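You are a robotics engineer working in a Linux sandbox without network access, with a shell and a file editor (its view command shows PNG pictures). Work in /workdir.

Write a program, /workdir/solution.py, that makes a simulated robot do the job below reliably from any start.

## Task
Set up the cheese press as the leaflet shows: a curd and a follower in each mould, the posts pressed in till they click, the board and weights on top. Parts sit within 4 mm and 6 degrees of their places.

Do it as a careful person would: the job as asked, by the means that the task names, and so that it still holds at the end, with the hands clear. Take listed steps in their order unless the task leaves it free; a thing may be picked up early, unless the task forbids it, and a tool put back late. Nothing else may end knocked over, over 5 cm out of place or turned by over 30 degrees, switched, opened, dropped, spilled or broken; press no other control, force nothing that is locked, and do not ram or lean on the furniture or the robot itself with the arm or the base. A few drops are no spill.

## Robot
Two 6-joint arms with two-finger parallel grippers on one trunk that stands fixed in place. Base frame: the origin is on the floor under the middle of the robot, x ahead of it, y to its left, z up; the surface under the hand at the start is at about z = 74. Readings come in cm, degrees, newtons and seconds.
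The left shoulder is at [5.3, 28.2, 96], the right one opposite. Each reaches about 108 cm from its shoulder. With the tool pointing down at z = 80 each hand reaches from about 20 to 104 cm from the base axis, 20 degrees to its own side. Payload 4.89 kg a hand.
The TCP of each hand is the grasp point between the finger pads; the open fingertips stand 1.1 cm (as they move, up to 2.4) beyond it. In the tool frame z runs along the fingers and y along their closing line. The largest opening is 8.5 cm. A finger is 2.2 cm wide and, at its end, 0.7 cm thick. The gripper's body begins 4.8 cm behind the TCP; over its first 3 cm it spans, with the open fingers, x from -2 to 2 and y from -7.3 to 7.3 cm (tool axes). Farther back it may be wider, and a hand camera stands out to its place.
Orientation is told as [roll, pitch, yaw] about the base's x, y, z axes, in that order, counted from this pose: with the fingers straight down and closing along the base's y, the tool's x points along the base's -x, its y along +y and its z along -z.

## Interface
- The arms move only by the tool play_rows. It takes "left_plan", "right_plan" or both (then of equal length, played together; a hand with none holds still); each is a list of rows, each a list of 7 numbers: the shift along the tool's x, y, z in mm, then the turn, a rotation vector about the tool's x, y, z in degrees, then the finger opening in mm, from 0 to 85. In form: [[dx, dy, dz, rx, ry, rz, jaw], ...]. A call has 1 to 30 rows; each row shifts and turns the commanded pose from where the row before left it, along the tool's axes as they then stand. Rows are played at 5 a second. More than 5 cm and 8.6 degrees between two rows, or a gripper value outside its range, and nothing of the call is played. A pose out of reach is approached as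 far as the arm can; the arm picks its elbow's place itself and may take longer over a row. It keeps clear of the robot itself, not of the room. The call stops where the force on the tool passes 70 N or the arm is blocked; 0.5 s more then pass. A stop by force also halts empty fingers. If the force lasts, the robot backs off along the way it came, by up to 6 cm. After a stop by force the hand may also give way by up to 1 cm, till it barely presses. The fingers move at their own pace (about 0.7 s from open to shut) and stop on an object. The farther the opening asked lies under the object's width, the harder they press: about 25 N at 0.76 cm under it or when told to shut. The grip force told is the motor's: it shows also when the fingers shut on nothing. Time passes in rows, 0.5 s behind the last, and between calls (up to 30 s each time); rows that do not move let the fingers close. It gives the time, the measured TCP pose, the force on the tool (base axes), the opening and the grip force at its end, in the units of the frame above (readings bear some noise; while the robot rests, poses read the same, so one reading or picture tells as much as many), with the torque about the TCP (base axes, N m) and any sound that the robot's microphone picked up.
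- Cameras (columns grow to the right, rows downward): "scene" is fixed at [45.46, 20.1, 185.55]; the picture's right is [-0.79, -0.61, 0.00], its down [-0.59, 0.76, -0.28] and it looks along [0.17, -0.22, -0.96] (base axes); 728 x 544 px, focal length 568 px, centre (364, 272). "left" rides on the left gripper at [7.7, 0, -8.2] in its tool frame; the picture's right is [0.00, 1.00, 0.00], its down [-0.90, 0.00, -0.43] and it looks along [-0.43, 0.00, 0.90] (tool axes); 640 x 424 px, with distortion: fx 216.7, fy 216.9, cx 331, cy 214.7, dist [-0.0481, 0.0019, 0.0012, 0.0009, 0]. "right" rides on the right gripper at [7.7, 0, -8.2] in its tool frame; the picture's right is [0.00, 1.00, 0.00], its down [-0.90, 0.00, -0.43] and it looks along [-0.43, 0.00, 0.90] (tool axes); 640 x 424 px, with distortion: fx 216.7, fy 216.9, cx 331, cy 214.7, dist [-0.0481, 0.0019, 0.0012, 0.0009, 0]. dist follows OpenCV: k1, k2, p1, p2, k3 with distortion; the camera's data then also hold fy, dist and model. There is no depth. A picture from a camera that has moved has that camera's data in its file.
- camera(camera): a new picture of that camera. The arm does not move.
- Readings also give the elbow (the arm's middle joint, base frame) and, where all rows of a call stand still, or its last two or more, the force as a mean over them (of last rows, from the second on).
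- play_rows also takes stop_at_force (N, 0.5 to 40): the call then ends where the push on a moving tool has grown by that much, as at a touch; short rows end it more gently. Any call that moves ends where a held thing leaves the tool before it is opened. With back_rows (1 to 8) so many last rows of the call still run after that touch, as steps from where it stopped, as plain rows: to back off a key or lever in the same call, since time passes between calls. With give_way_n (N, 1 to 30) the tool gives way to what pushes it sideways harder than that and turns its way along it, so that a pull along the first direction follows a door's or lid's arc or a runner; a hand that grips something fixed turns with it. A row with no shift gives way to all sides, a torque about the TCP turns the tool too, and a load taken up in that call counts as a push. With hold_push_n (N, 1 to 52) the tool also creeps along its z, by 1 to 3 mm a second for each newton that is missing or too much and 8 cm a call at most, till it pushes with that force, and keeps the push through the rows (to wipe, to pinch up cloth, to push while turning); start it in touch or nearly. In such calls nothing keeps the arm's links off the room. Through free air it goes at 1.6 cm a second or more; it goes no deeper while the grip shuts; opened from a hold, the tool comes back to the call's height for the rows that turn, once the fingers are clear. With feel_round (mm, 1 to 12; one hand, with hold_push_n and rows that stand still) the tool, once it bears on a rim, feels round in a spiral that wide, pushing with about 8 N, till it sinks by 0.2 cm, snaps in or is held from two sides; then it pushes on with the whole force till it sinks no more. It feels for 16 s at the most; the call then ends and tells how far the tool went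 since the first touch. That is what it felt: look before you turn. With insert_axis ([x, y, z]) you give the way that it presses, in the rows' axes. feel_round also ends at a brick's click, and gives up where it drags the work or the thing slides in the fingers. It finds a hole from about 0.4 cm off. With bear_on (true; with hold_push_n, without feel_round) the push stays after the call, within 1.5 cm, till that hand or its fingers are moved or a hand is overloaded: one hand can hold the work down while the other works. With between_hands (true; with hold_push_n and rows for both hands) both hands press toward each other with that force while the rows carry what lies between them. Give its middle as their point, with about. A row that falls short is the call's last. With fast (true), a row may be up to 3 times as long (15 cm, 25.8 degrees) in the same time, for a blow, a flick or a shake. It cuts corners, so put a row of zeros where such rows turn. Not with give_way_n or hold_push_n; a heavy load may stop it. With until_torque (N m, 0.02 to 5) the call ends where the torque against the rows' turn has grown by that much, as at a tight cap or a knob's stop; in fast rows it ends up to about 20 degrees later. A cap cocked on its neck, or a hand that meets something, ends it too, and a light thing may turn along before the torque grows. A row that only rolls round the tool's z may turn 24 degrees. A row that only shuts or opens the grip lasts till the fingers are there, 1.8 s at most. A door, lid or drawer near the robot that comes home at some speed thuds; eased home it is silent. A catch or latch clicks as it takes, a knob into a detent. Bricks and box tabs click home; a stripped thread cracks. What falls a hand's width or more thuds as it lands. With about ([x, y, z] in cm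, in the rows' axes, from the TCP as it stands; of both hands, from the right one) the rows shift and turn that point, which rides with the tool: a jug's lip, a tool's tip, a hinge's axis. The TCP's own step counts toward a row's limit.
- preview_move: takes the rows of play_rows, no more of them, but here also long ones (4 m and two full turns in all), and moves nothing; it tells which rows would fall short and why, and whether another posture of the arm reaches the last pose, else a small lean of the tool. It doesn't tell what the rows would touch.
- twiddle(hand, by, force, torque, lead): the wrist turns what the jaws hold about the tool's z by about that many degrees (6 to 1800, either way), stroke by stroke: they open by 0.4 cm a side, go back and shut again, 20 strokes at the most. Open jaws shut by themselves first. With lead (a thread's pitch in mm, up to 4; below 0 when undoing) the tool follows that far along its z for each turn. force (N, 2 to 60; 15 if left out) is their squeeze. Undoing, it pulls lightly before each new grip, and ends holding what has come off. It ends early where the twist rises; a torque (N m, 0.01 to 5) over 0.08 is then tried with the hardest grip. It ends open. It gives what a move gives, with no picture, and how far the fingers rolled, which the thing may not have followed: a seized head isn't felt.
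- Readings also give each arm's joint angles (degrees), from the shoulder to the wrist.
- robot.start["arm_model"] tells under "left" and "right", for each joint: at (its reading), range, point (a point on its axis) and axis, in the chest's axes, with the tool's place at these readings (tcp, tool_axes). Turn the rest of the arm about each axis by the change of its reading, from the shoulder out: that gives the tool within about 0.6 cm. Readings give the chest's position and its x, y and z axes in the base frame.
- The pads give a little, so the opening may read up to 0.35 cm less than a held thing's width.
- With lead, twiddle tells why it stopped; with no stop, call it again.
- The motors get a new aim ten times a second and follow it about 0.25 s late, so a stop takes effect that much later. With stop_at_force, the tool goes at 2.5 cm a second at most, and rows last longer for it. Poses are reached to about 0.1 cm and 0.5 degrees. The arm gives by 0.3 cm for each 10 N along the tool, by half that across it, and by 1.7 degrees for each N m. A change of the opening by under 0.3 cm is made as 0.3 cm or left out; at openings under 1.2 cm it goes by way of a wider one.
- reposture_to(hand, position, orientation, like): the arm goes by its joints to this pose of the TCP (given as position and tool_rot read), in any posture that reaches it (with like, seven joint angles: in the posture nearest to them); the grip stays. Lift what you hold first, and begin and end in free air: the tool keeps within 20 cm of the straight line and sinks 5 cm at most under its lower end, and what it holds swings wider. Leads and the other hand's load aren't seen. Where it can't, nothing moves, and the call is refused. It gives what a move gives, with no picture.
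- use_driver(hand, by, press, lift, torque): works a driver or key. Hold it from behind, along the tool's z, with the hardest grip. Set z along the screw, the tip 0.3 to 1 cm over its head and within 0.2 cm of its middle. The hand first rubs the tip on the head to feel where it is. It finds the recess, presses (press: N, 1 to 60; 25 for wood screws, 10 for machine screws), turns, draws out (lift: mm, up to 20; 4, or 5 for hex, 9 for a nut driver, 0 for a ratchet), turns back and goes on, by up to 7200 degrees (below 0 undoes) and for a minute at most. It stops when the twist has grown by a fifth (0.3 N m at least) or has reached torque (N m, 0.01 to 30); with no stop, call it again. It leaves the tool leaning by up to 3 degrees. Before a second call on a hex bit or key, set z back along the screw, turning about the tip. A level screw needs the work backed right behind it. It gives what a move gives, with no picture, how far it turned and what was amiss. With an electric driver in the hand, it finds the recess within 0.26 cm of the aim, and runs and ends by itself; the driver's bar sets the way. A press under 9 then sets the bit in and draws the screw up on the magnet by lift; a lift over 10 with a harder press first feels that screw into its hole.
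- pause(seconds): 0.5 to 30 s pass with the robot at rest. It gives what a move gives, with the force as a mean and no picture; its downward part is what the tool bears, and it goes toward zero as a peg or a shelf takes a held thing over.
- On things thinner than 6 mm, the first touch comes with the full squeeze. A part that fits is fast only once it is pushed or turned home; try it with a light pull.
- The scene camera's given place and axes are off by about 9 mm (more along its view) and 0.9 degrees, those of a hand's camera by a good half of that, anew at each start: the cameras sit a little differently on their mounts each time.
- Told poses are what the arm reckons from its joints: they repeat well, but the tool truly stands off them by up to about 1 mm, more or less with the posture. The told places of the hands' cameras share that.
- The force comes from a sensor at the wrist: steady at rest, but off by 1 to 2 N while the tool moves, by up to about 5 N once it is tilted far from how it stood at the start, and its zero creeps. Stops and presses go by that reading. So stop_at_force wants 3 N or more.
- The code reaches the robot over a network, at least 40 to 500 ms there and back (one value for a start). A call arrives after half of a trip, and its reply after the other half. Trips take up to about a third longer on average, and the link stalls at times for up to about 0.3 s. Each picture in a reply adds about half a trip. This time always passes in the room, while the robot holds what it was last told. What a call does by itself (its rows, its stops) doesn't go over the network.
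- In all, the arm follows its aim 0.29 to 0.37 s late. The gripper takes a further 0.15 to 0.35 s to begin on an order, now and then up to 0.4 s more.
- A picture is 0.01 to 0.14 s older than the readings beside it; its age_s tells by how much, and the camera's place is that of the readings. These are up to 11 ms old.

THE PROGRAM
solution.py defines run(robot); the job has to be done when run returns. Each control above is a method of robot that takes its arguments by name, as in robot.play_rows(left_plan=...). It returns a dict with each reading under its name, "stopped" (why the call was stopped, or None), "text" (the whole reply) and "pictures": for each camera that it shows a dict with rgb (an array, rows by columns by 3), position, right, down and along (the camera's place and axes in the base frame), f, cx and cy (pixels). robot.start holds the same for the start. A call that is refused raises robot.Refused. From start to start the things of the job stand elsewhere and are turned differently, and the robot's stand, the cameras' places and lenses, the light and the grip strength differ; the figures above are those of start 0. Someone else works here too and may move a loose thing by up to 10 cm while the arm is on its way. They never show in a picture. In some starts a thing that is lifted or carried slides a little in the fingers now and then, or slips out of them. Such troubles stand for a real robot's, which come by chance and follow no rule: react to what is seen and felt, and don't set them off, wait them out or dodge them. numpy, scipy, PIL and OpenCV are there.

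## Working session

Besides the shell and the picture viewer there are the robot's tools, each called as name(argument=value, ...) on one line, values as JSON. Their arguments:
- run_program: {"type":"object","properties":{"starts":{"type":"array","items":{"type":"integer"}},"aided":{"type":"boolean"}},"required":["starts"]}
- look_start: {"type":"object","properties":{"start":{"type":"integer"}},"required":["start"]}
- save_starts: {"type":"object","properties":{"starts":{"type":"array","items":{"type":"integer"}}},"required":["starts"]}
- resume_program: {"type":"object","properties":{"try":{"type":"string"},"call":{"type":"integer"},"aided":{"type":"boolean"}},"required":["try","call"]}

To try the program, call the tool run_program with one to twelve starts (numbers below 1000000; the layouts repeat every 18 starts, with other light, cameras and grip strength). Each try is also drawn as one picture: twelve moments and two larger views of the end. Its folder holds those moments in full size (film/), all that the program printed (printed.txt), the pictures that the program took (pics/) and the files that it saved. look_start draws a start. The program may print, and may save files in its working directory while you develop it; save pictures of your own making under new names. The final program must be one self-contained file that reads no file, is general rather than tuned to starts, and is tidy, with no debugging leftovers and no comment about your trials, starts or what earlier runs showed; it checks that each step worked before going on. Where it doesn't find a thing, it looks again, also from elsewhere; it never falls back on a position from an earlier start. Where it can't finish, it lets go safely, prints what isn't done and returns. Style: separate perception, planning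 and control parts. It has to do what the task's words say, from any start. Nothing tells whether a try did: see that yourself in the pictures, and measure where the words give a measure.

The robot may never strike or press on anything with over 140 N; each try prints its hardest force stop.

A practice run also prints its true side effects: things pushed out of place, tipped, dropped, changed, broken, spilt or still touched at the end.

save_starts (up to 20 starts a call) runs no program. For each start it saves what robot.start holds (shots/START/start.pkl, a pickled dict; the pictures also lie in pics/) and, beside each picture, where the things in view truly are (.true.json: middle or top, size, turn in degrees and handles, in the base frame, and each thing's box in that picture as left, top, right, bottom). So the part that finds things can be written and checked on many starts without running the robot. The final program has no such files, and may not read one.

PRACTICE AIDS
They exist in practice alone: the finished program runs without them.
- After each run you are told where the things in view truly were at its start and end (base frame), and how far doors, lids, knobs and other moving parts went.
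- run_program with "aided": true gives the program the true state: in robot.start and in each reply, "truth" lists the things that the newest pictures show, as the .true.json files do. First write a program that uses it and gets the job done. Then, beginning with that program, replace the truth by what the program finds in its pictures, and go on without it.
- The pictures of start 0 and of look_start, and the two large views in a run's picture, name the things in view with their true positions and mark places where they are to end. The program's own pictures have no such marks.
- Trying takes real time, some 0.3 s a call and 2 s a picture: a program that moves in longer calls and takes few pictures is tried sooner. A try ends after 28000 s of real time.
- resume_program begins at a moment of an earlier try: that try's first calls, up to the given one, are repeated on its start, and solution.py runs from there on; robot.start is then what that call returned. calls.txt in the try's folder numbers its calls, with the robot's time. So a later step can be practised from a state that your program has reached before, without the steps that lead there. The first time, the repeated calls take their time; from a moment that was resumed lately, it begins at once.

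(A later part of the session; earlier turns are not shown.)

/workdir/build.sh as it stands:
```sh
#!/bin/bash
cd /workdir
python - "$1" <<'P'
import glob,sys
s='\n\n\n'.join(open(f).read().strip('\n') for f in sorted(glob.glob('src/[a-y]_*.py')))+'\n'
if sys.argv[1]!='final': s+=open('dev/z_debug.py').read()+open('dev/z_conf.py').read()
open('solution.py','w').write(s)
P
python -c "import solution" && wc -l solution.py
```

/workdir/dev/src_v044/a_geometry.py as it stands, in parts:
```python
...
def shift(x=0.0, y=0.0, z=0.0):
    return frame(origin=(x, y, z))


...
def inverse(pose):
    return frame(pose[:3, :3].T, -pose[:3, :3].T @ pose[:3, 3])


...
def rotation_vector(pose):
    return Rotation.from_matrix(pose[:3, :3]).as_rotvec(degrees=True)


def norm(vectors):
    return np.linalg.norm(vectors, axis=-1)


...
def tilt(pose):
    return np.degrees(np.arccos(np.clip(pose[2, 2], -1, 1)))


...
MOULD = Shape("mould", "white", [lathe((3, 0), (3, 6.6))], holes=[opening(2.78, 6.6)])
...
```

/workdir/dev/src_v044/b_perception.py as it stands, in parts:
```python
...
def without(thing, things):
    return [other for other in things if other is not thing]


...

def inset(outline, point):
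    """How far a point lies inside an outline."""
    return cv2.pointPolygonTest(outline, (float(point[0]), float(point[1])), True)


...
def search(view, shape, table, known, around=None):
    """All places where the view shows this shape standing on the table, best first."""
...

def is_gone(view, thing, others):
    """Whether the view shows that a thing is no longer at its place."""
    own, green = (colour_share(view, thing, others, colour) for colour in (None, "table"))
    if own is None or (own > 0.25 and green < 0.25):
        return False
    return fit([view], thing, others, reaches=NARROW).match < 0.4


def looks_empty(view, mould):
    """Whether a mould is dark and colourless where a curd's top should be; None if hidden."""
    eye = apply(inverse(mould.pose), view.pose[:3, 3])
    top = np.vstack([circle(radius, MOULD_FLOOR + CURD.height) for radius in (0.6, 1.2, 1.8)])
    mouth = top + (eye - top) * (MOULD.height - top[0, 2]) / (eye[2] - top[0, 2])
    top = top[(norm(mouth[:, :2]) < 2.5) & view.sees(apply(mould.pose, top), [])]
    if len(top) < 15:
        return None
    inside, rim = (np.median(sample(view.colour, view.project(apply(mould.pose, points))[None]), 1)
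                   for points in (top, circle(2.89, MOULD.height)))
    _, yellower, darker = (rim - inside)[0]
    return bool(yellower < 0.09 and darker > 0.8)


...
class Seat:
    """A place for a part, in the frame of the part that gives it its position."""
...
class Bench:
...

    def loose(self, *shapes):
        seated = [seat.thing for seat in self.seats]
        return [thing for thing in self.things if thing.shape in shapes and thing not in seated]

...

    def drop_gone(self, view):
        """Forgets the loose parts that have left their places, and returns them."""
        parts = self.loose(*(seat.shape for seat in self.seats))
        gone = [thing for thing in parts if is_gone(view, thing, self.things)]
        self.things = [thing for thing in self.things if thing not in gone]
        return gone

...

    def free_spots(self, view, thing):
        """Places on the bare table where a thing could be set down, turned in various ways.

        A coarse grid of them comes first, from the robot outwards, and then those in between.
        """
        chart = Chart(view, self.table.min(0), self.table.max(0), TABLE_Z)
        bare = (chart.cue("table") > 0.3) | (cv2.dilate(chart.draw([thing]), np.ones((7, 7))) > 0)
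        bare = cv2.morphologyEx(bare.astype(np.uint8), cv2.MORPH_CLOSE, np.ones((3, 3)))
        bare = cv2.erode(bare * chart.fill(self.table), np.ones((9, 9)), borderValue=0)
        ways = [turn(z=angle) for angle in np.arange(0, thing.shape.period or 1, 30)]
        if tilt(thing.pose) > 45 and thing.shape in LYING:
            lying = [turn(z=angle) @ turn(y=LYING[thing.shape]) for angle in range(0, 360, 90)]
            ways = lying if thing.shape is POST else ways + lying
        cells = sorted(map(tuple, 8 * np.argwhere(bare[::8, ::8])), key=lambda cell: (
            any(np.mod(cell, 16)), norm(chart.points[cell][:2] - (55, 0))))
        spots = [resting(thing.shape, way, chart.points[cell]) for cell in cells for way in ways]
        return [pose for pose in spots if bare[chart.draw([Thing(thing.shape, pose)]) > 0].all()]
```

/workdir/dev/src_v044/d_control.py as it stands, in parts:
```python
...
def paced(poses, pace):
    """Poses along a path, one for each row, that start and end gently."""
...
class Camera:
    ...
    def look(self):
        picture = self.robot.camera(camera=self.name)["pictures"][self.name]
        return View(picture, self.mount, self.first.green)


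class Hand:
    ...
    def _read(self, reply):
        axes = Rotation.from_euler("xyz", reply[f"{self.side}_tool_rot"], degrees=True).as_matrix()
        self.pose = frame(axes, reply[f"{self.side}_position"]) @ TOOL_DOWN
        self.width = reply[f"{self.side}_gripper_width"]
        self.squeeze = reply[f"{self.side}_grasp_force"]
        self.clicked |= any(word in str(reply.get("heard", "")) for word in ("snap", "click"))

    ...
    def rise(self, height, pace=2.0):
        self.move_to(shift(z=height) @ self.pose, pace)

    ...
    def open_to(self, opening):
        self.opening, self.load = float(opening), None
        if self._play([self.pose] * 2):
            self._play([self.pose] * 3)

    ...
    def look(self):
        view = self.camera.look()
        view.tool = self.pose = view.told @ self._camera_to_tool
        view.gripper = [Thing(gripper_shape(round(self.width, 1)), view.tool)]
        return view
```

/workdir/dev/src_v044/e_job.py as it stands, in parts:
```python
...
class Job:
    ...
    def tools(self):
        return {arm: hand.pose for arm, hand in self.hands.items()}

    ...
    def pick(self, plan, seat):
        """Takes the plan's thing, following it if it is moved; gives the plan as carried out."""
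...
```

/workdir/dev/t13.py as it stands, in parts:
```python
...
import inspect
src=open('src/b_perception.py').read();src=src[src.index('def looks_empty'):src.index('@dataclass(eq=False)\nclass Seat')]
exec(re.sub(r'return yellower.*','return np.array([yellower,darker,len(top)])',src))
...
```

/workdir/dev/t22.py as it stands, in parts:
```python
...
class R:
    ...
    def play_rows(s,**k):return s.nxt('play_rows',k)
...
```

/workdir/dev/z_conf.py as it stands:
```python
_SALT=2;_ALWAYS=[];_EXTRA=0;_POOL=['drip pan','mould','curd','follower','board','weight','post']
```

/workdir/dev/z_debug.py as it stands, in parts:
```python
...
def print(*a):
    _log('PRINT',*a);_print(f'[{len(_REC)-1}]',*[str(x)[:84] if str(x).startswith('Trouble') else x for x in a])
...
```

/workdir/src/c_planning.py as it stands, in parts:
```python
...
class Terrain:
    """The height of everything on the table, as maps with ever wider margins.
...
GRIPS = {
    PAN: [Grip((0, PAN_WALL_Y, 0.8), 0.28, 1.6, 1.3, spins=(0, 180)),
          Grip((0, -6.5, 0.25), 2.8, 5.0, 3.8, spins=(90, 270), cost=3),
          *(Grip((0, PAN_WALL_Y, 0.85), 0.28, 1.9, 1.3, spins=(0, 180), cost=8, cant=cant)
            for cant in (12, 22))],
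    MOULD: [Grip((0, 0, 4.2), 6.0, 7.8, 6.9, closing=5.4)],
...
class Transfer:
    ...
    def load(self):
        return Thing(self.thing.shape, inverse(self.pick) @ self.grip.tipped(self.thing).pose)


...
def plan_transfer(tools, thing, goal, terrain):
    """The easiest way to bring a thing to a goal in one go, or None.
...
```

```bash
cd /workdir && cat > dev/z_conf_drop.py <<'E'
_SALT=2;_ALWAYS=[];_EXTRA=0;_POOL=[]
_G=np.random.default_rng()
def fill(self,seat):
    if hasattr(self,'tested'):return
    self.tested=1;g0=GRIPS[MOULD][0]
    for thing in self.bench.loose(MOULD):
        out=[]
        for n in range(7):
            d=_G.choice([4.2,2.3]);h=_G.choice([3,5,7.5,7.5]);rel=_G.choice([.35,1.2]);mode=_G.choice(['rise','still','move'])
            GRIPS[MOULD][0]=replace(g0,point=(0,0,float(d)))
            try:
                plan=plan_transfer(self.tools(),thing,thing.pose,Terrain(without(thing,self.bench.things)))
                plan=self.pick(plan,Seat(MOULD,thing.pose));hand=self.hands[plan.arm];p0=hand.pose;hand.rise(2,.6);w=hand.width;f=hand.squeeze
                top=shift(z=h)@p0;P=paced([hand.pose,top],3.0)
                k={'rise':max(len(P)-3,0),'still':len(P)+1,'move':len(P)+1}[mode]
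                way=self.bench.base.thing.middle-p0[:3,3];way[2]=0;way*=(9 if h>7 else 3)/norm(way)
                P+=paced([top,shift(*way)@top],3.0) if mode=='move' else [top]*2
                P+=P[-1:]*3
                steps=[inverse(a)@b for a,b in zip([hand.pose]+P,P)]
                rows=[[*map(float,10*s[:3,3]),*map(float,rotation_vector(s)),10.0*(hand.opening if i<k else w+rel)] for i,s in enumerate(steps)]
                rep=hand.robot.play_rows(**{hand.side+'_plan':rows});hand._read(rep);hand.load=None;hand.opening=float(w+rel)
                hand.open_to(7.8);hand.rise(12-h,4);hand.look()
            except Exception as e:
                out.append(repr(e)[:60]);break
            T=[t for t in _TRUTH[0] if t['name']=='cheese mould'];t=min(T,key=lambda t:norm(thing.middle-t['centre'])) if T else None
            away=norm(thing.middle-t['centre']) if t else 99
            out.append(f"d{d} h{h} r{rel} {mode} L{180-tilt(p0):.0f} F{f:.0f}{' STOP' if rep['stopped'] else ''} -> t{t and t['tilt']} a{away:.1f}")
            if not t:break
            thing.pose=shift(*t['centre'])@shift(z=-3.3);self.bench.things.append(thing)
            if t['tilt']>5 or away>9:break
        _print(' | '.join(out))
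Job.fill=fill
Job.report=lambda s:''
E
cp dev/z_conf_drop.py dev/z_conf.py && ./build.sh
```

```text
2319 solution.py
```

run_program(starts=[3000,3001,3003,3004,3005,3007,3008,3010,3013,3020], aided=true)

```text
start 3000: the program ran to its end; ended at 245 s after 105 calls; force stops 0; side effects: none; picture: runs/046_start3000/film.png
truly, at the start (base frame, cm): cheese press base middle [75.2, 5.1, 75.8], turned -11.0 degrees; drip pan middle [84.4, -33.3, 75.0], turned 111.0 degrees; cheese mould middle [54.2, 7.0, 77.3], turned 140.0 degrees; curd round middle [75.6, -12.3, 76.0], turned 138.0 degrees; follower middle [65.7, -30.4, 76.9], turned 132.0 degrees; cheese mould middle [67.0, -47.0, 77.3], turned -150.0 degrees; curd round middle [54.2, -30.9, 76.0], turned 177.0 degrees; follower middle [56.4, -44.6, 76.9], turned 80.0 degrees; pressing board middle [68.0, 31.0, 76.4], turned -90.0 degrees; iron weight middle [54.6, 33.9, 75.3], turned 158.0 degrees; iron weight middle [57.2, 25.0, 75.3], turned 0.0 degrees; iron weight middle [77.3, 49.4, 75.3], turned 166.0 degrees; press post middle [86.3, 36.4, 83.1], turned -99.0 degrees; press post middle [85.6, 31.4, 83.1], turned -99.0 degrees; press post middle [84.8, 26.5, 83.1], turned -99.0 degrees; press post middle [84.1, 21.5, 83.1], turned -99.0 degrees
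truly, at the end (base frame, cm): cheese press base middle [75.2, 5.1, 75.8], turned -11.0 degrees; drip pan middle [84.4, -33.3, 75.0], turned 111.0 degrees; cheese mould middle [57.2, 16.2, 77.0], turned 161.0 degrees; curd round middle [75.6, -12.3, 76.0], turned 138.0 degrees; follower middle [65.7, -30.4, 76.9], turned 132.0 degrees; cheese mould middle [64.3, -57.6, 77.0], turned 162.0 degrees; curd round middle [54.2, -30.9, 76.0], turned 177.0 degrees; follower middle [56.4, -44.6, 76.9], turned 80.0 degrees; pressing board middle [68.0, 31.0, 76.4], turned -90.0 degrees; iron weight middle [54.6, 33.9, 75.3], turned 158.0 degrees; iron weight middle [57.2, 25.0, 75.3], turned 0.0 degrees; iron weight middle [77.3, 49.4, 75.3], turned 166.0 degrees; press post middle [86.3, 36.4, 83.1], turned -99.0 degrees; press post middle [85.6, 31.4, 83.1], turned -99.0 degrees; press post middle [84.8, 26.5, 83.1], turned -99.0 degrees; press post middle [84.1, 21.5, 83.1], turned -99.0 degrees
d2.3 h5.0 r1.2 rise L0 F16 -> t0 a0.4 | d2.3 h5.0 r1.2 still L0 F16 -> t0 a1.9 | d4.2 h7.5 r0.35 rise L0 F16 -> t0 a1.0 | d2.3 h7.5 r1.2 still L0 F16 -> t91 a11.3
d2.3 h7.5 r0.35 still L0 F16 -> t90 a9.7
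[105] 
calls 106 pics 30 cpu 16 snaps 0

start 3001: the program ran to its end; ended at 205 s after 103 calls; force stops 0; side effects: none; picture: runs/046_start3001/film.png
truly, at the start (base frame, cm): cheese press base middle [73.9, -5.1, 75.8], turned -93.0 degrees; drip pan middle [83.2, -41.3, 75.0], turned 29.0 degrees; cheese mould middle [57.0, 5.7, 77.3], turned -174.0 degrees; curd round middle [51.3, -17.7, 76.6], turned -51.0 degrees; follower middle [58.0, -42.3, 76.9], turned 113.0 degrees; cheese mould middle [78.0, -24.7, 77.3], turned 123.0 degrees; curd round middle [66.6, -37.0, 76.0], turned -161.0 degrees; follower middle [64.5, -57.0, 76.9], turned 143.0 degrees; pressing board middle [68.5, 22.0, 76.4], turned -90.0 degrees; iron weight middle [91.5, 33.3, 75.3], turned -113.0 degrees; iron weight middle [61.6, -8.3, 75.3], turned 178.0 degrees; iron weight middle [55.5, 31.3, 75.3], turned 146.0 degrees; press post middle [82.9, 27.2, 83.1], turned -102.0 degrees; press post middle [81.9, 22.3, 83.1], turned -102.0 degrees; press post middle [80.9, 17.4, 83.1], turned -102.0 degrees; press post middle [79.9, 12.5, 83.1], turned -102.0 degrees
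truly, at the end (base frame, cm): cheese press base middle [73.9, -5.1, 75.8], turned -93.0 degrees; drip pan middle [83.2, -41.3, 75.0], turned 29.0 degrees; cheese mould middle [56.4, 14.7, 77.0], turned 14.0 degrees; curd round middle [51.3, -17.7, 76.6], turned -51.0 degrees; follower middle [58.0, -42.3, 76.9], turned 113.0 degrees; cheese mould middle [79.1, -29.5, 77.0], turned -167.0 degrees; curd round middle [66.6, -37.0, 76.0], turned -161.0 degrees; follower middle [64.5, -57.0, 76.9], turned 143.0 degrees; pressing board middle [68.5, 22.0, 76.4], turned -90.0 degrees; iron weight middle [91.5, 33.3, 75.3], turned -113.0 degrees; iron weight middle [61.6, -8.3, 75.3], turned 178.0 degrees; iron weight middle [55.5, 31.3, 75.3], turned 146.0 degrees; press post middle [82.9, 27.2, 83.1], turned -102.0 degrees; press post middle [81.9, 22.3, 83.1], turned -102.0 degrees; press post middle [80.9, 17.4, 83.1], turned -102.0 degrees; press post middle [79.9, 12.5, 83.1], turned -102.0 degrees
d2.3 h7.5 r0.35 move L0 F18 -> t90 a4.9
d2.3 h7.5 r0.35 rise L0 F18 -> t0 a1.0 | d2.3 h7.5 r0.35 rise L0 F16 -> t0 a0.2 | d4.2 h7.5 r1.2 rise L0 F18 -> t0 a1.1 | d2.3 h7.5 r0.35 move L0 F19 -> t90 a9.2
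[103] 
calls 104 pics 30 cpu 18 snaps 0

start 3003: the program ran to its end; ended at 172 s after 90 calls; force stops 0; side effects: none; picture: runs/046_start3003/film.png
truly, at the start (base frame, cm): cheese press base middle [83.6, 4.1, 75.8], turned 3.0 degrees; drip pan middle [84.8, -26.6, 75.0], turned 177.0 degrees; cheese mould middle [67.5, -42.2, 77.3], turned 10.0 degrees; curd round middle [67.1, -9.9, 76.8], turned -140.0 degrees; follower middle [83.5, -39.2, 76.9], turned -120.0 degrees; cheese mould middle [98.7, -11.1, 77.3], turned -35.0 degrees; curd round middle [67.1, -33.6, 76.0], turned -67.0 degrees; follower middle [83.0, -8.9, 76.9], turned -143.0 degrees; pressing board middle [78.2, 27.7, 76.4], turned -94.0 degrees; iron weight middle [63.7, -0.5, 75.3], turned -134.0 degrees; iron weight middle [95.8, 46.5, 75.3], turned 8.0 degrees; iron weight middle [59.4, 9.0, 75.3], turned 142.0 degrees; press post middle [93.3, 31.3, 83.1], turned -95.0 degrees; press post middle [92.8, 26.4, 83.1], turned -95.0 degrees; press post middle [92.4, 21.4, 83.1], turned -95.0 degrees; press post middle [91.9, 16.4, 83.1], turned -95.0 degrees
truly, at the end (base frame, cm): cheese press base middle [83.6, 4.1, 75.8], turned 3.0 degrees; drip pan middle [84.8, -26.6, 75.0], turned 177.0 degrees; cheese mould middle [68.1, -47.0, 77.0], turned -1.0 degrees; curd round middle [67.1, -9.9, 76.8], turned -140.0 degrees; follower middle [83.5, -39.2, 76.9], turned -120.0 degrees; cheese mould middle [100.4, -18.5, 77.0], turned 20.0 degrees; curd round middle [67.1, -33.6, 76.0], turned -67.0 degrees; follower middle [83.0, -8.9, 76.9], turned -143.0 degrees; pressing board middle [78.2, 27.7, 76.4], turned -94.0 degrees; iron weight middle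 [63.7, -0.5, 75.3], turned -134.0 degrees; iron weight middle [95.8, 46.5, 75.3], turned 8.0 degrees; iron weight middle [59.4, 9.0, 75.3], turned 142.0 degrees; press post middle [93.3, 31.3, 83.1], turned -95.0 degrees; press post middle [92.8, 26.4, 83.1], turned -95.0 degrees; press post middle [92.4, 21.4, 83.1], turned -95.0 degrees; press post middle [91.9, 16.4, 83.1], turned -95.0 degrees
d4.2 h7.5 r0.35 move L0 F17 -> t90 a4.8
d2.3 h7.5 r0.35 rise L20 F17 -> t0 a0.4 | d2.3 h3.0 r1.2 move L20 F18 -> t0 a2.3 | d2.3 h7.5 r1.2 still L20 F19 -> t90 a10.2
[90] 
calls 91 pics 27 cpu 17 snaps 0

start 3004: the program ran to its end; ended at 181 s after 103 calls; force stops 0; side effects: none; picture: runs/046_start3004/film.png
truly, at the start (base frame, cm): cheese press base middle [75.0, 4.4, 75.8], turned -92.0 degrees; drip pan middle [86.0, -19.7, 75.0], turned 0.0 degrees; cheese mould middle [63.6, -39.8, 77.3], turned 13.0 degrees; curd round middle [60.2, 7.3, 76.0], turned -169.0 degrees; follower middle [75.6, -46.3, 76.9], turned 83.0 degrees; cheese mould middle [62.2, -30.6, 77.3], turned -79.0 degrees; curd round middle [81.3, -32.1, 76.0], turned 69.0 degrees; follower middle [72.4, -14.2, 76.9], turned -30.0 degrees; pressing board middle [74.0, 31.9, 76.4], turned -92.0 degrees; iron weight middle [63.9, 50.8, 75.3], turned -83.0 degrees; iron weight middle [60.6, 39.2, 75.3], turned -27.0 degrees; iron weight middle [60.2, 18.4, 75.3], turned 58.0 degrees; press post middle [87.4, 35.8, 83.1], turned -91.0 degrees; press post middle [87.3, 30.8, 83.1], turned -91.0 degrees; press post middle [87.2, 25.8, 83.1], turned -91.0 degrees; press post middle [87.1, 20.8, 83.1], turned -91.0 degrees
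truly, at the end (base frame, cm): cheese press base middle [75.0, 4.4, 75.8], turned -92.0 degrees; drip pan middle [86.0, -19.7, 75.0], turned 0.0 degrees; cheese mould middle [67.6, -42.1, 77.0], turned 29.0 degrees; curd round middle [60.2, 7.3, 76.0], turned -169.0 degrees; follower middle [75.6, -46.3, 76.9], turned 83.0 degrees; cheese mould middle [63.0, -21.3, 77.8], turned -6.0 degrees; curd round middle [81.3, -32.1, 76.0], turned 69.0 degrees; follower middle [72.4, -14.2, 76.9], turned -30.0 degrees; pressing board middle [74.0, 31.9, 76.4], turned -92.0 degrees; iron weight middle [63.9, 50.8, 75.3], turned -83.0 degrees; iron weight middle [60.6, 39.2, 75.3], turned -27.0 degrees; iron weight middle [60.2, 18.4, 75.3], turned 58.0 degrees; press post middle [87.4, 35.8, 83.1], turned -91.0 degrees; press post middle [87.3, 30.8, 83.1], turned -91.0 degrees; press post middle [87.2, 25.8, 83.1], turned -91.0 degrees; press post middle [87.1, 20.8, 83.1], turned -91.0 degrees
d4.2 h5.0 r0.35 move L0 F23 -> t0 a2.3 | d2.3 h7.5 r1.2 move L0 F24 -> t90 a5.8
d4.2 h7.5 r0.35 rise L0 F20 -> t0 a0.8 | d2.3 h5.0 r1.2 rise L0 F24 -> t0 a0.3 | d4.2 h5.0 r0.35 move L0 F24 -> t89 a8.5
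[103] 
calls 104 pics 30 cpu 17 snaps 0

start 3005: the program ran to its end; ended at 185 s after 90 calls; force stops 0; side effects: none; picture: runs/046_start3005/film.png
truly, at the start (base frame, cm): cheese press base middle [71.2, -10.2, 75.8], turned -85.0 degrees; drip pan middle [77.6, -49.0, 75.0], turned 128.0 degrees; cheese mould middle [63.1, -30.1, 77.3], turned -102.0 degrees; curd round middle [51.2, -4.8, 76.0], turned -81.0 degrees; follower middle [51.4, -46.5, 76.9], turned -42.0 degrees; cheese mould middle [60.5, -44.6, 77.3], turned -85.0 degrees; curd round middle [48.3, -36.2, 76.8], turned 5.0 degrees; follower middle [57.2, -57.4, 76.9], turned 103.0 degrees; pressing board middle [63.5, 17.0, 76.4], turned -90.0 degrees; iron weight middle [70.8, 35.2, 75.3], turned 119.0 degrees; iron weight middle [51.0, 20.7, 75.3], turned 99.0 degrees; iron weight middle [54.0, -15.7, 75.3], turned 139.0 degrees; press post middle [75.8, 26.3, 83.1], turned -89.0 degrees; press post middle [75.9, 21.3, 83.1], turned -89.0 degrees; press post middle [76.0, 16.3, 83.1], turned -89.0 degrees; press post middle [76.1, 11.3, 83.1], turned -89.0 degrees
truly, at the end (base frame, cm): cheese press base middle [71.2, -10.2, 75.8], turned -85.0 degrees; drip pan middle [77.6, -49.0, 75.0], turned 128.0 degrees; cheese mould middle [58.7, -23.4, 77.0], turned -164.0 degrees; curd round middle [51.2, -4.8, 76.0], turned -81.0 degrees; follower middle [51.4, -46.5, 76.9], turned -42.0 degrees; cheese mould middle [66.3, -35.9, 77.0], turned 98.0 degrees; curd round middle [48.3, -36.2, 76.8], turned 5.0 degrees; follower middle [57.2, -57.4, 76.9], turned 103.0 degrees; pressing board middle [63.5, 17.0, 76.4], turned -90.0 degrees; iron weight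 middle [70.8, 35.2, 75.3], turned 119.0 degrees; iron weight middle [51.0, 20.7, 75.3], turned 99.0 degrees; iron weight middle [54.0, -15.7, 75.3], turned 139.0 degrees; press post middle [75.8, 26.3, 83.1], turned -89.0 degrees; press post middle [75.9, 21.3, 83.1], turned -89.0 degrees; press post middle [76.0, 16.3, 83.1], turned -89.0 degrees; press post middle [76.1, 11.3, 83.1], turned -89.0 degrees
d2.3 h7.5 r1.2 rise L0 F16 -> t0 a2.2 | d4.2 h7.5 r1.2 rise L0 F16 -> t90 a8.7
d2.3 h5.0 r0.35 still L0 F16 -> t0 a1.0 | d4.2 h5.0 r1.2 still L1 F16 -> t90 a6.7
[90] 
calls 91 pics 27 cpu 16 snaps 0

start 3007: the program ran to its end; ended at 254 s after 123 calls; force stops 0; side effects: none; picture: runs/046_start3007/film.png
truly, at the start (base frame, cm): cheese press base middle [73.4, -2.4, 75.8], turned 84.0 degrees; drip pan middle [93.8, -23.3, 75.0], turned -174.0 degrees; cheese mould middle [53.8, -3.0, 77.3], turned -128.0 degrees; curd round middle [53.3, -11.8, 76.8], turned 84.0 degrees; follower middle [56.1, -33.6, 76.9], turned -43.0 degrees; cheese mould middle [70.1, -25.7, 77.3], turned -69.0 degrees; curd round middle [59.1, -46.3, 76.0], turned 154.0 degrees; follower middle [77.4, -37.0, 76.9], turned -143.0 degrees; pressing board middle [71.2, 34.1, 76.4], turned -94.0 degrees; iron weight middle [55.8, 47.5, 75.3], turned 37.0 degrees; iron weight middle [53.1, 30.2, 75.3], turned 40.0 degrees; iron weight middle [58.1, 11.4, 75.3], turned -79.0 degrees; press post middle [83.6, 44.0, 83.1], turned -88.0 degrees; press post middle [83.8, 39.0, 83.1], turned -88.0 degrees; press post middle [83.9, 34.0, 83.1], turned -88.0 degrees; press post middle [84.1, 29.0, 83.1], turned -88.0 degrees
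truly, at the end (base frame, cm): cheese press base middle [73.4, -2.4, 75.8], turned 84.0 degrees; drip pan middle [93.8, -23.3, 75.0], turned -174.0 degrees; cheese mould middle [58.1, 4.9, 77.0], turned -178.0 degrees; curd round middle [53.3, -11.8, 76.8], turned 84.0 degrees; follower middle [56.1, -33.6, 76.9], turned -43.0 degrees; cheese mould middle [77.3, -28.0, 77.3], turned -68.0 degrees; curd round middle [59.1, -46.3, 76.0], turned 154.0 degrees; pressing board middle [71.2, 34.1, 76.4], turned -94.0 degrees; iron weight middle [53.1, 30.2, 75.3], turned 40.0 degrees; iron weight middle [58.1, 11.4, 75.3], turned -79.0 degrees; press post middle [83.6, 44.0, 83.1], turned -88.0 degrees; press post middle [83.8, 39.0, 83.1], turned -88.0 degrees; press post middle [83.9, 34.0, 83.1], turned -88.0 degrees; press post middle [84.1, 29.0, 83.1], turned -88.0 degrees
Trouble('the mould is not where it was seen')
d4.2 h3.0 r0.35 still L0 F25 -> t0 a0.1 | d2.3 h7.5 r0.35 move L0 F24 -> t90 a9.1
[123] 
calls 124 pics 44 cpu 25 snaps 0

start 3008: the program ran to its end; ended at 151 s after 79 calls; force stops 0; side effects: none; picture: runs/046_start3008/film.png
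truly, at the start (base frame, cm): cheese press base middle [66.5, -10.0, 75.8], turned -87.0 degrees; drip pan middle [70.5, -35.7, 75.0], turned 112.0 degrees; cheese mould middle [56.7, -33.0, 77.3], turned -84.0 degrees; curd round middle [46.4, -9.3, 76.0], turned -121.0 degrees; follower middle [52.2, -43.2, 76.9], turned 178.0 degrees; cheese mould middle [57.5, -53.0, 77.3], turned -123.0 degrees; curd round middle [49.3, -17.5, 76.0], turned 125.0 degrees; follower middle [75.1, -54.6, 76.9], turned 37.0 degrees; pressing board middle [56.5, 20.3, 76.4], turned -93.0 degrees; iron weight middle [43.7, 25.6, 75.3], turned 152.0 degrees; iron weight middle [39.3, 4.2, 75.3], turned -93.0 degrees; iron weight middle [44.0, 16.5, 75.3], turned -73.0 degrees; press post middle [72.7, 23.1, 83.1], turned -101.0 degrees; press post middle [71.8, 18.1, 83.1], turned -101.0 degrees; press post middle [70.8, 13.2, 83.1], turned -101.0 degrees; press post middle [69.9, 8.3, 83.1], turned -101.0 degrees
truly, at the end (base frame, cm): cheese press base middle [66.5, -10.0, 75.8], turned -87.0 degrees; drip pan middle [70.5, -35.7, 75.0], turned 112.0 degrees; cheese mould middle [56.5, -27.1, 77.3], turned -85.0 degrees; curd round middle [46.4, -9.3, 76.0], turned -121.0 degrees; follower middle [52.2, -43.2, 76.9], turned 178.0 degrees; cheese mould middle [59.0, -58.5, 77.0], turned -177.0 degrees; curd round middle [49.3, -17.5, 76.0], turned 125.0 degrees; follower middle [75.1, -54.6, 76.9], turned 37.0 degrees; pressing board middle [56.5, 20.3, 76.4], turned -93.0 degrees; iron weight middle [43.7, 25.6, 75.3], turned 152.0 degrees; iron weight middle [39.3, 4.2, 75.3], turned -93.0 degrees; iron weight middle [44.0, 16.5, 75.3], turned -73.0 degrees; press post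 middle [72.7, 23.1, 83.1], turned -101.0 degrees; press post middle [71.8, 18.1, 83.1], turned -101.0 degrees; press post middle [70.8, 13.2, 83.1], turned -101.0 degrees; press post middle [69.9, 8.3, 83.1], turned -101.0 degrees
d2.3 h3.0 r0.35 move L0 F21 -> t0 a2.7 | d2.3 h7.5 r0.35 still L0 F18 -> t90 a8.2
d4.2 h3.0 r0.35 rise L0 F21 -> t0 a0.2 | Trouble('the mould is not where it was seen')
[79] 
calls 80 pics 25 cpu 16 snaps 0

start 3010: the program ran to its end; ended at 208 s after 92 calls; force stops 0; side effects: none; picture: runs/046_start3010/film.png
truly, at the start (base frame, cm): cheese press base middle [65.3, 2.2, 75.8], turned -176.0 degrees; drip pan middle [89.1, -36.4, 75.0], turned 4.0 degrees; cheese mould middle [87.9, -1.4, 77.3], turned 97.0 degrees; curd round middle [76.8, -13.8, 76.0], turned 25.0 degrees; follower middle [67.9, -35.8, 76.9], turned -172.0 degrees; cheese mould middle [77.0, -50.1, 77.3], turned -169.0 degrees; curd round middle [70.1, -24.4, 76.0], turned 178.0 degrees; follower middle [57.7, -37.0, 76.9], turned -27.0 degrees; pressing board middle [68.5, 27.0, 76.4], turned -90.0 degrees; iron weight middle [56.3, 38.6, 75.3], turned -109.0 degrees; iron weight middle [53.7, 20.7, 75.3], turned -136.0 degrees; iron weight middle [83.3, 8.4, 75.3], turned 85.0 degrees; press post middle [80.7, 32.6, 83.1], turned -75.0 degrees; press post middle [82.0, 27.8, 83.1], turned -75.0 degrees; press post middle [83.3, 22.9, 83.1], turned -75.0 degrees; press post middle [84.6, 18.1, 83.1], turned -75.0 degrees
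truly, at the end (base frame, cm): cheese press base middle [65.3, 2.2, 75.8], turned -176.0 degrees; drip pan middle [89.1, -36.4, 75.0], turned 4.0 degrees; cheese mould middle [84.4, -12.5, 77.0], turned 164.0 degrees; curd round middle [76.8, -13.8, 76.0], turned 25.0 degrees; follower middle [67.9, -35.8, 76.9], turned -172.0 degrees; cheese mould middle [69.6, -52.8, 77.0], turned 119.0 degrees; curd round middle [70.1, -24.4, 76.0], turned 178.0 degrees; follower middle [57.7, -37.0, 76.9], turned -27.0 degrees; pressing board middle [68.5, 27.0, 76.4], turned -90.0 degrees; iron weight middle [56.3, 38.6, 75.3], turned -109.0 degrees; iron weight middle [53.7, 20.7, 75.3], turned -136.0 degrees; iron weight middle [83.3, 8.4, 75.3], turned 85.0 degrees; press post middle [80.7, 32.6, 83.1], turned -75.0 degrees; press post middle [82.0, 27.8, 83.1], turned -75.0 degrees; press post middle [83.3, 22.9, 83.1], turned -75.0 degrees; press post middle [84.6, 18.1, 83.1], turned -75.0 degrees
d4.2 h5.0 r0.35 move L0 F18 -> t90 a8.0
d2.3 h3.0 r1.2 rise L10 F22 -> t0 a0.1 | d2.3 h5.0 r0.35 rise L10 F20 -> t0 a0.3 | d4.2 h7.5 r0.35 still L10 F17 -> t90 a11.1
[92] 
calls 93 pics 27 cpu 17 snaps 0

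start 3013: the program ran to its end; ended at 192 s after 103 calls; force stops 0; side effects: none; picture: runs/046_start3013/film.png
truly, at the start (base frame, cm): cheese press base middle [64.4, -0.1, 75.8], turned 174.0 degrees; drip pan middle [72.5, -27.8, 75.0], turned -76.0 degrees; cheese mould middle [56.5, -20.0, 77.3], turned -22.0 degrees; curd round middle [44.2, -27.4, 76.8], turned 95.0 degrees; follower middle [50.6, -44.6, 76.9], turned -108.0 degrees; cheese mould middle [67.1, -43.6, 77.3], turned -18.0 degrees; curd round middle [44.4, -9.4, 76.0], turned -142.0 degrees; follower middle [58.8, -30.1, 76.9], turned -172.0 degrees; pressing board middle [63.5, 22.0, 76.4], turned -87.0 degrees; iron weight middle [44.4, 45.9, 75.3], turned -99.0 degrees; iron weight middle [44.0, 36.4, 75.3], turned 94.0 degrees; iron weight middle [46.7, 21.2, 75.3], turned 132.0 degrees; press post middle [76.0, 30.0, 83.1], turned -91.0 degrees; press post middle [76.0, 25.0, 83.1], turned -91.0 degrees; press post middle [75.9, 20.0, 83.1], turned -91.0 degrees; press post middle [75.8, 15.0, 83.1], turned -91.0 degrees
truly, at the end (base frame, cm): cheese press base middle [64.4, -0.1, 75.8], turned 174.0 degrees; drip pan middle [72.5, -27.8, 75.0], turned -76.0 degrees; cheese mould middle [52.5, -20.0, 77.0], turned -76.0 degrees; curd round middle [44.2, -27.4, 76.8], turned 96.0 degrees; follower middle [50.6, -44.6, 76.9], turned -108.0 degrees; cheese mould middle [75.8, -45.0, 77.0], turned -98.0 degrees; curd round middle [44.4, -9.4, 76.0], turned -142.0 degrees; follower middle [58.8, -30.1, 76.9], turned -172.0 degrees; pressing board middle [63.5, 22.0, 76.4], turned -87.0 degrees; iron weight middle [44.4, 45.9, 75.3], turned -99.0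 degrees; iron weight middle [44.0, 36.4, 75.3], turned 94.0 degrees; iron weight middle [46.7, 21.2, 75.3], turned 132.0 degrees; press post middle [76.0, 30.0, 83.1], turned -91.0 degrees; press post middle [76.0, 25.0, 83.1], turned -91.0 degrees; press post middle [75.9, 20.0, 83.1], turned -91.0 degrees; press post middle [75.8, 15.0, 83.1], turned -91.0 degrees
d4.2 h7.5 r1.2 still L0 F18 -> t90 a8.6
d4.2 h3.0 r1.2 still L0 F18 -> t0 a0.2 | d4.2 h3.0 r0.35 move L0 F18 -> t0 a0.1 | d2.3 h5.0 r1.2 still L0 F19 -> t0 a2.4 | d4.2 h3.0 r0.35 still L0 F19 -> t90 a5.8
[103] 
calls 104 pics 30 cpu 17 snaps 0

start 3020: the program ran to its end; ended at 157 s after 77 calls; force stops 0; side effects: none; picture: runs/046_start3020/film.png
truly, at the start (base frame, cm): cheese press base middle [90.9, -11.4, 75.8], turned -83.0 degrees; drip pan middle [103.2, -49.1, 75.0], turned 80.0 degrees; cheese mould middle [76.7, -8.0, 77.3], turned 107.0 degrees; curd round middle [79.4, -44.0, 76.0], turned -103.0 degrees; follower middle [91.5, -31.1, 76.9], turned 56.0 degrees; cheese mould middle [67.2, -50.2, 77.3], turned -103.0 degrees; curd round middle [68.6, -30.1, 76.8], turned 96.0 degrees; follower middle [89.8, -56.2, 76.9], turned 86.0 degrees; pressing board middle [78.2, 17.2, 76.4], turned -95.0 degrees; iron weight middle [65.4, 6.9, 75.3], turned 71.0 degrees; iron weight middle [64.0, -2.0, 75.3], turned -23.0 degrees; iron weight middle [66.6, -13.7, 75.3], turned -35.0 degrees; press post middle [90.5, 26.1, 83.1], turned -86.0 degrees; press post middle [90.9, 21.1, 83.1], turned -86.0 degrees; press post middle [91.2, 16.1, 83.1], turned -86.0 degrees; press post middle [91.6, 11.1, 83.1], turned -86.0 degrees
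truly, at the end (base frame, cm): cheese press base middle [90.9, -11.4, 75.8], turned -83.0 degrees; drip pan middle [103.2, -49.1, 75.0], turned 80.0 degrees; cheese mould middle [72.9, -14.7, 77.0], turned 146.0 degrees; curd round middle [79.4, -44.0, 76.0], turned -103.0 degrees; follower middle [91.5, -31.1, 76.9], turned 56.0 degrees; cheese mould middle [70.4, -43.9, 77.0], turned -27.0 degrees; curd round middle [68.6, -30.1, 76.8], turned 96.0 degrees; follower middle [89.8, -56.2, 76.9], turned 86.0 degrees; pressing board middle [78.2, 17.2, 76.4], turned -95.0 degrees; iron weight middle [65.4, 6.9, 75.3], turned 71.0 degrees; iron weight middle [64.0, -2.0, 75.3], turned -23.0 degrees; iron weight middle [66.6, -13.7, 75.3], turned -35.0 degrees; press post middle [90.5, 26.1, 83.1], turned -86.0 degrees; press post middle [90.9, 21.1, 83.1], turned -86.0 degrees; press post middle [91.2, 16.1, 83.1], turned -86.0 degrees; press post middle [91.6, 11.1, 83.1], turned -86.0 degrees
d2.3 h7.5 r0.35 still L0 F20 -> t90 a7.2
d2.3 h5.0 r0.35 move L0 F20 -> t0 a0.5 | d4.2 h7.5 r1.2 rise L0 F20 -> t90 a7.3
[77] 
calls 78 pics 24 cpu 16 snaps 0
```

```bash
cd /workdir && cp dev/z_conf_plain.py dev/z_conf.py && ./build.sh final && md5sum solution.py && python3 - <<'E'
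import re
s=open('src/b_perception.py').read()
for name in ('def is_gone','def looks_empty','    def drop_gone','def inset','    def free_spots','    def loose'):
    i=s.find(name)
    if i<0: print('no',name);continue
    ind=len(name)-len(name.lstrip())
    m=re.search(r'\n\n+ {0,%d}(def|class|@|[A-Z])'%ind,s[i:]);print(s[i:i+m.start()] if m else s[i:]);print()
E
grep -n "^MOULD\|^CURD\|^FOLLOWER\|^PAN \|^BASE\|^WEIGHT\|^SLATE" -A3 src/a_geometry.py | head -60; grep -n "def press_seats" -A22 src/*.py | cut -d- -f3- | head -30; cat runs/0[2-4]*/printed.txt | grep -o "has left its place\|is not where it was seen" | sort | uniq -c
```

```text
2198 solution.py
5d39f817ea9ed862a2fe9d51307f08df  solution.py
def is_gone(view, thing, others):
    """Whether the view shows that a thing is no longer at its place."""
    own, green = (colour_share(view, thing, others, colour) for colour in (None, "table"))
    if own is None or (own > 0.25 and green < 0.25):
        return False
    return fit([view], thing, others, reaches=NARROW).match < 0.4

def looks_empty(view, mould):
    """Whether a mould is dark and colourless where a curd's top should be; None if hidden."""
    eye = apply(inverse(mould.pose), view.pose[:3, 3])
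    top = np.vstack([circle(radius, MOULD_FLOOR + CURD.height) for radius in (0.6, 1.2, 1.8)])
    mouth = top + (eye - top) * (MOULD.height - top[0, 2]) / (eye[2] - top[0, 2])
    top = top[(norm(mouth[:, :2]) < 2.5) & view.sees(apply(mould.pose, top), [])]
    if len(top) < 15:
        return None
    inside, rim = (np.median(sample(view.colour, view.project(apply(mould.pose, points))[None]), 1)
                   for points in (top, circle(2.89, MOULD.height)))
    _, yellower, darker = (rim - inside)[0]
    return bool(yellower < 0.09 and darker > 0.8)

    def drop_gone(self, view):
        """Forgets the loose parts that have left their places, and returns them."""
        parts = self.loose(*(seat.shape for seat in self.seats))
        gone = [thing for thing in parts if is_gone(view, thing, self.things)]
        self.things = [thing for thing in self.things if thing not in gone]
        return gone

def inset(outline, point):
    """How far a point lies inside an outline."""
    return cv2.pointPolygonTest(outline, (float(point[0]), float(point[1])), True)

    def free_spots(self, view, thing):
        """Places on the bare table where a thing could be set down, turned in various ways.

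        A coarse grid of them comes first, from the robot outwards, and then those in between.
        """
        chart = Chart(view, self.table.min(0), self.table.max(0), TABLE_Z)
        bare = (chart.cue("table") > 0.3) | (cv2.dilate(chart.draw([thing]), np.ones((7, 7))) > 0)
        bare = cv2.morphologyEx(bare.astype(np.uint8), cv2.MORPH_CLOSE, np.ones((3, 3)))
        bare = cv2.erode(bare * chart.fill(self.table), np.ones((9, 9)), borderValue=0)
        ways = [turn(z=angle) for angle in np.arange(0, thing.shape.period or 1, 30)]
        if tilt(thing.pose) > 45 and thing.shape in LYING:
            lying = [turn(z=angle) @ turn(y=LYING[thing.shape]) for angle in range(0, 360, 90)]
            ways = lying if thing.shape is POST else ways + lying
        cells = sorted(map(tuple, 8 * np.argwhere(bare[::8, ::8])), key=lambda cell: (
            any(np.mod(cell, 16)), norm(chart.points[cell][:2] - (55, 0))))
        spots = [resting(thing.shape, way, chart.points[cell]) for cell in cells for way in ways]
        return [pose for pose in spots if bare[chart.draw([Thing(thing.shape, pose)]) > 0].all()]


    def loose(self, *shapes):
        seated = [seat.thing for seat in self.seats]
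        return [thing for thing in self.things if thing.shape in shapes and thing not in seated]

160:BASE_TOP = 3.0
161-SOCKETS = [(x, y) for x in (-9.8, 9.8) for y in (-4.5, 4.5)]
162-PAN_FLOOR = 0.4
163-PAN_WALL_Y = 4.06
--
165:MOULD_FLOOR = 0.4
166-DRAIN_ROWS = (1.45, 2.6, 3.75, 4.9)
167-DRAINS_IN_ROW = 16
168-TENON = 1.5
--
174:BASE = Shape("base", "wood", [box((-12.2, 12.2), (-7, 7), (0, BASE_TOP))],
175-             rims=[rectangle(12.2, 7, BASE_TOP)],
176-             holes=[opening(0.65, BASE_TOP, *at) for at in SOCKETS], period=180, foot=0.3)
177-RAILS = Shape("rails", "brown", [box((-8.7, 8.7), (-5.2, 5.2), (BASE_TOP, BASE_TOP + 0.7))])
178:PAN = Shape("drip pan", "steel",
179-            [box((-7.8, 7.8), (-4.2, 4.2), (0, 2)), box((-1.4, 1.4), (-8.8, -4.2), (0, 2))],
180-            rims=[polyline([(1.4, -8.8), (1.4, -4.2), (7.8, -4.2), (7.8, 4.2), (-7.8, 4.2),
181-                            (-7.8, -4.2), (-1.4, -4.2), (-1.4, -8.8)], 2.0, 0.3)], period=360)
182:MOULD = Shape("mould", "white", [lathe((3, 0), (3, 6.6))], holes=[opening(2.78, 6.6)])
183:CURD = Shape("curd", "cream", [lathe((2.18, 0), (2.45, 0.27), (2.45, 3.73), (2.18, 4))])
184:FOLLOWER = Shape("follower", "blue", [lathe((2.4, 0), (2.55, 0.15), (2.55, 1.2)),
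185-                                      lathe((1.3, 1.2), (1.3, 5.7), (1.2, 5.8))])
186-POST = Shape("post", "brown", [lathe((0.8, TENON), (0.8, 15.7), (0.55, 16.1)),
187-                               lathe((0.45, 0), (0.6, 0.2), (0.6, TENON))])
--
194:WEIGHT = Shape("weight", "iron", [lathe((2.75, 0), (2.75, 2.7))], holes=[opening(0.75, 2.7)])
195-RACK = Shape("rack", "wood", [box((-10, 10), (-3, 3), (0, RACK_TOP))],
196-             rims=[rectangle(10, 3, RACK_TOP)], period=180)
197-LEAFLET = Shape("leaflet", "paper",
src/b_perception.py:846:def press_seats(base):
    """The seats of the press in the leaflet's order, the far ones of each kind first."""
    def remoteness(spot):
        return -norm(apply(base.thing.pose, [*spot, 0])[:2])

    pan = Seat(PAN, shift(z=BASE_TOP), 0.6, base)
    rings = sorted(((x, 0) for x in RINGS), key=remoteness)
    moulds = [Seat(MOULD, shift(*at, PAN_FLOOR), PAN.height - PAN_FLOOR, pan) for at in rings]
    fillings = [Seat(shape, shift(z=z), MOULD.height - z, mould) for shape, z in (
        (CURD, MOULD_FLOOR), (FOLLOWER, MOULD_FLOOR + CURD.height)) for mould in moulds]
    posts = [Seat(POST, shift(*at, BASE_TOP - TENON), TENON, base)
             for at in sorted(SOCKETS, key=remoteness)]
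    stack = BASE_TOP + PAN_FLOOR + MOULD_FLOOR + CURD.height + FOLLOWER.height
    board = Seat(BOARD, shift(z=stack), BASE_TOP - TENON + POST.height - stack, base)
    weights = [Seat(WEIGHT, shift(x, 0, BOARD_TOP), BOARD.height - BOARD_TOP, board) for x in PEGS]
    return [pan] + moulds + fillings + posts + [board] + weights


class Bench:
    """What is known of the table and the things on it."""

    def __init__(self, view):
        self.table = find_table(view)
      6 has left its place
     38 is not where it was seen
```

```bash
cd /workdir && cat > dev/t65.py <<'E'
import pickle,glob,re,numpy as np
for f in sorted(glob.glob('runs/0[2-4]*/rec.pkl')):
    if '046_' in f:continue
    R=pickle.load(open(f,'rb'));L=open(f[:-7]+'log.txt').read().split('\n')
    ix=lambda key:[int(re.match(r'\[(\d+)',l).group(1)) for l in L if key in l and l.startswith('[')]
    carries=ix('put/travel');tr=[(int(re.match(r'\[(\d+)',l).group(1)),l.split('Trouble: ')[1][:40]) for l in L if 'PRINT Trouble' in l]
    first=[t for n,k,d in R[:6] for t in d.get('truth') or []];seen=list(first)
    if len({(t['name'],round(t['centre'][0]),round(t['centre'][1])) for t in first})<16:continue
    for i,(n,k,d) in enumerate(R):
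        if n!='camera':continue
        for t in d.get('truth') or []:
            same=[s for s in seen if s['name']==t['name']]
            if t['tilt']<3 and abs(t['centre'][2]-same[0]['centre'][2])<.9 and 2<min(np.linalg.norm(np.subtract(s['centre'],t['centre'])) for s in same)<10.5 and 'post' not in t['name']:
                seen.append(t)
                if any(i-45<j<i and 'stopped' in m for j,m in tr):continue
                nx=[(j,m) for j,m in tr if j>=i-30][:1]
                print(f[5:-8],t['name'],'moved, in view at',i,'noticed',nx,'carries between',sum(i<c<(nx[0][0] if nx else 9999) for c in carries),'carries before',sum(c<i for c in carries))
E
python3 dev/t65.py
```

```text
Traceback (most recent call last):
  File "/workdir/dev/t65.py", line 13, in <module>
    if t['tilt']<3 and abs(t['centre'][2]-same[0]['centre'][2])<.9 and 2<min(np.linalg.norm(np.subtract(s['centre'],t['centre'])) for s in same)<10.5 and 'post' not in t['name']:
                                          ~~~~^^^
IndexError: list index out of range
```

```bash
cd /workdir && sed -i "s/if t\['tilt'\]<3 and/if same and t['tilt']<3 and/" dev/t65.py && python3 dev/t65.py | cut -c1-170
```

```text
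021_start17 follower moved, in view at 176 noticed [(176, 'the follower is not where it was seen.')] carries between 0 carries before 6
021_start5 cheese press base moved, in view at 13 noticed [(13, 'the views of the base do not agree.')] carries between 0 carries before 0
022_start101 iron weight moved, in view at 355 noticed [(355, 'the weight is not where it was seen.')] carries between 0 carries before 14
022_start104 drip pan moved, in view at 44 noticed [(373, 'the post does not go into its place.')] carries between 11 carries before 1
022_start105 drip pan moved, in view at 35 noticed [(35, 'a drip pan has left its place.')] carries between 0 carries before 0
022_start107 pressing board moved, in view at 370 noticed [(344, 'the board has shifted in the fingers.')] carries between 0 carries before 14
022_start109 follower moved, in view at 143 noticed [(143, 'the follower is not where it was seen.')] carries between 0 carries before 5
023_start221 drip pan moved, in view at 35 noticed [(35, 'the drip pan is not where it was seen.')] carries between 0 carries before 0
030_start343 cheese mould moved, in view at 54 noticed [(54, 'the mould is not where it was seen.')] carries between 0 carries before 1
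030_start361 cheese mould moved, in view at 128 noticed [(128, 'the mould is not where it was seen.')] carries between 0 carries before 2
036_start327 drip pan moved, in view at 35 noticed [(35, 'a drip pan has left its place.')] carries between 0 carries before 0
036_start369 cheese press base moved, in view at 31 noticed [(31, 'the views of the base do not agree.')] carries between 0 carries before 0
036_start403 cheese press base moved, in view at 7 noticed [(13, 'the views of the base do not agree.')] carries between 0 carries before 0
040_start1022 drip pan moved, in view at 36 noticed [(39, 'the drip pan is not where it was seen.')] carries between 0 carries before 0
040_start14 drip pan moved, in view at 36 noticed [(39, 'the drip pan is not where it was seen.')] carries between 0 carries before 0
040_start212 drip pan moved, in view at 36 noticed [(39, 'the drip pan is not where it was seen.')] carries between 0 carries before 0
040_start320 drip pan moved, in view at 36 noticed [(39, 'the drip pan is not where it was seen.')] carries between 0 carries before 0
043_start2017 cheese press base moved, in view at 13 noticed [(13, 'the views of the base do not agree.')] carries between 0 carries before 0
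043_start2030 drip pan moved, in view at 45 noticed [(169, 'the follower is not where it was seen.')] carries between 5 carries before 1
043_start2030 follower moved, in view at 169 noticed [(169, 'the follower is not where it was seen.')] carries between 0 carries before 6
```

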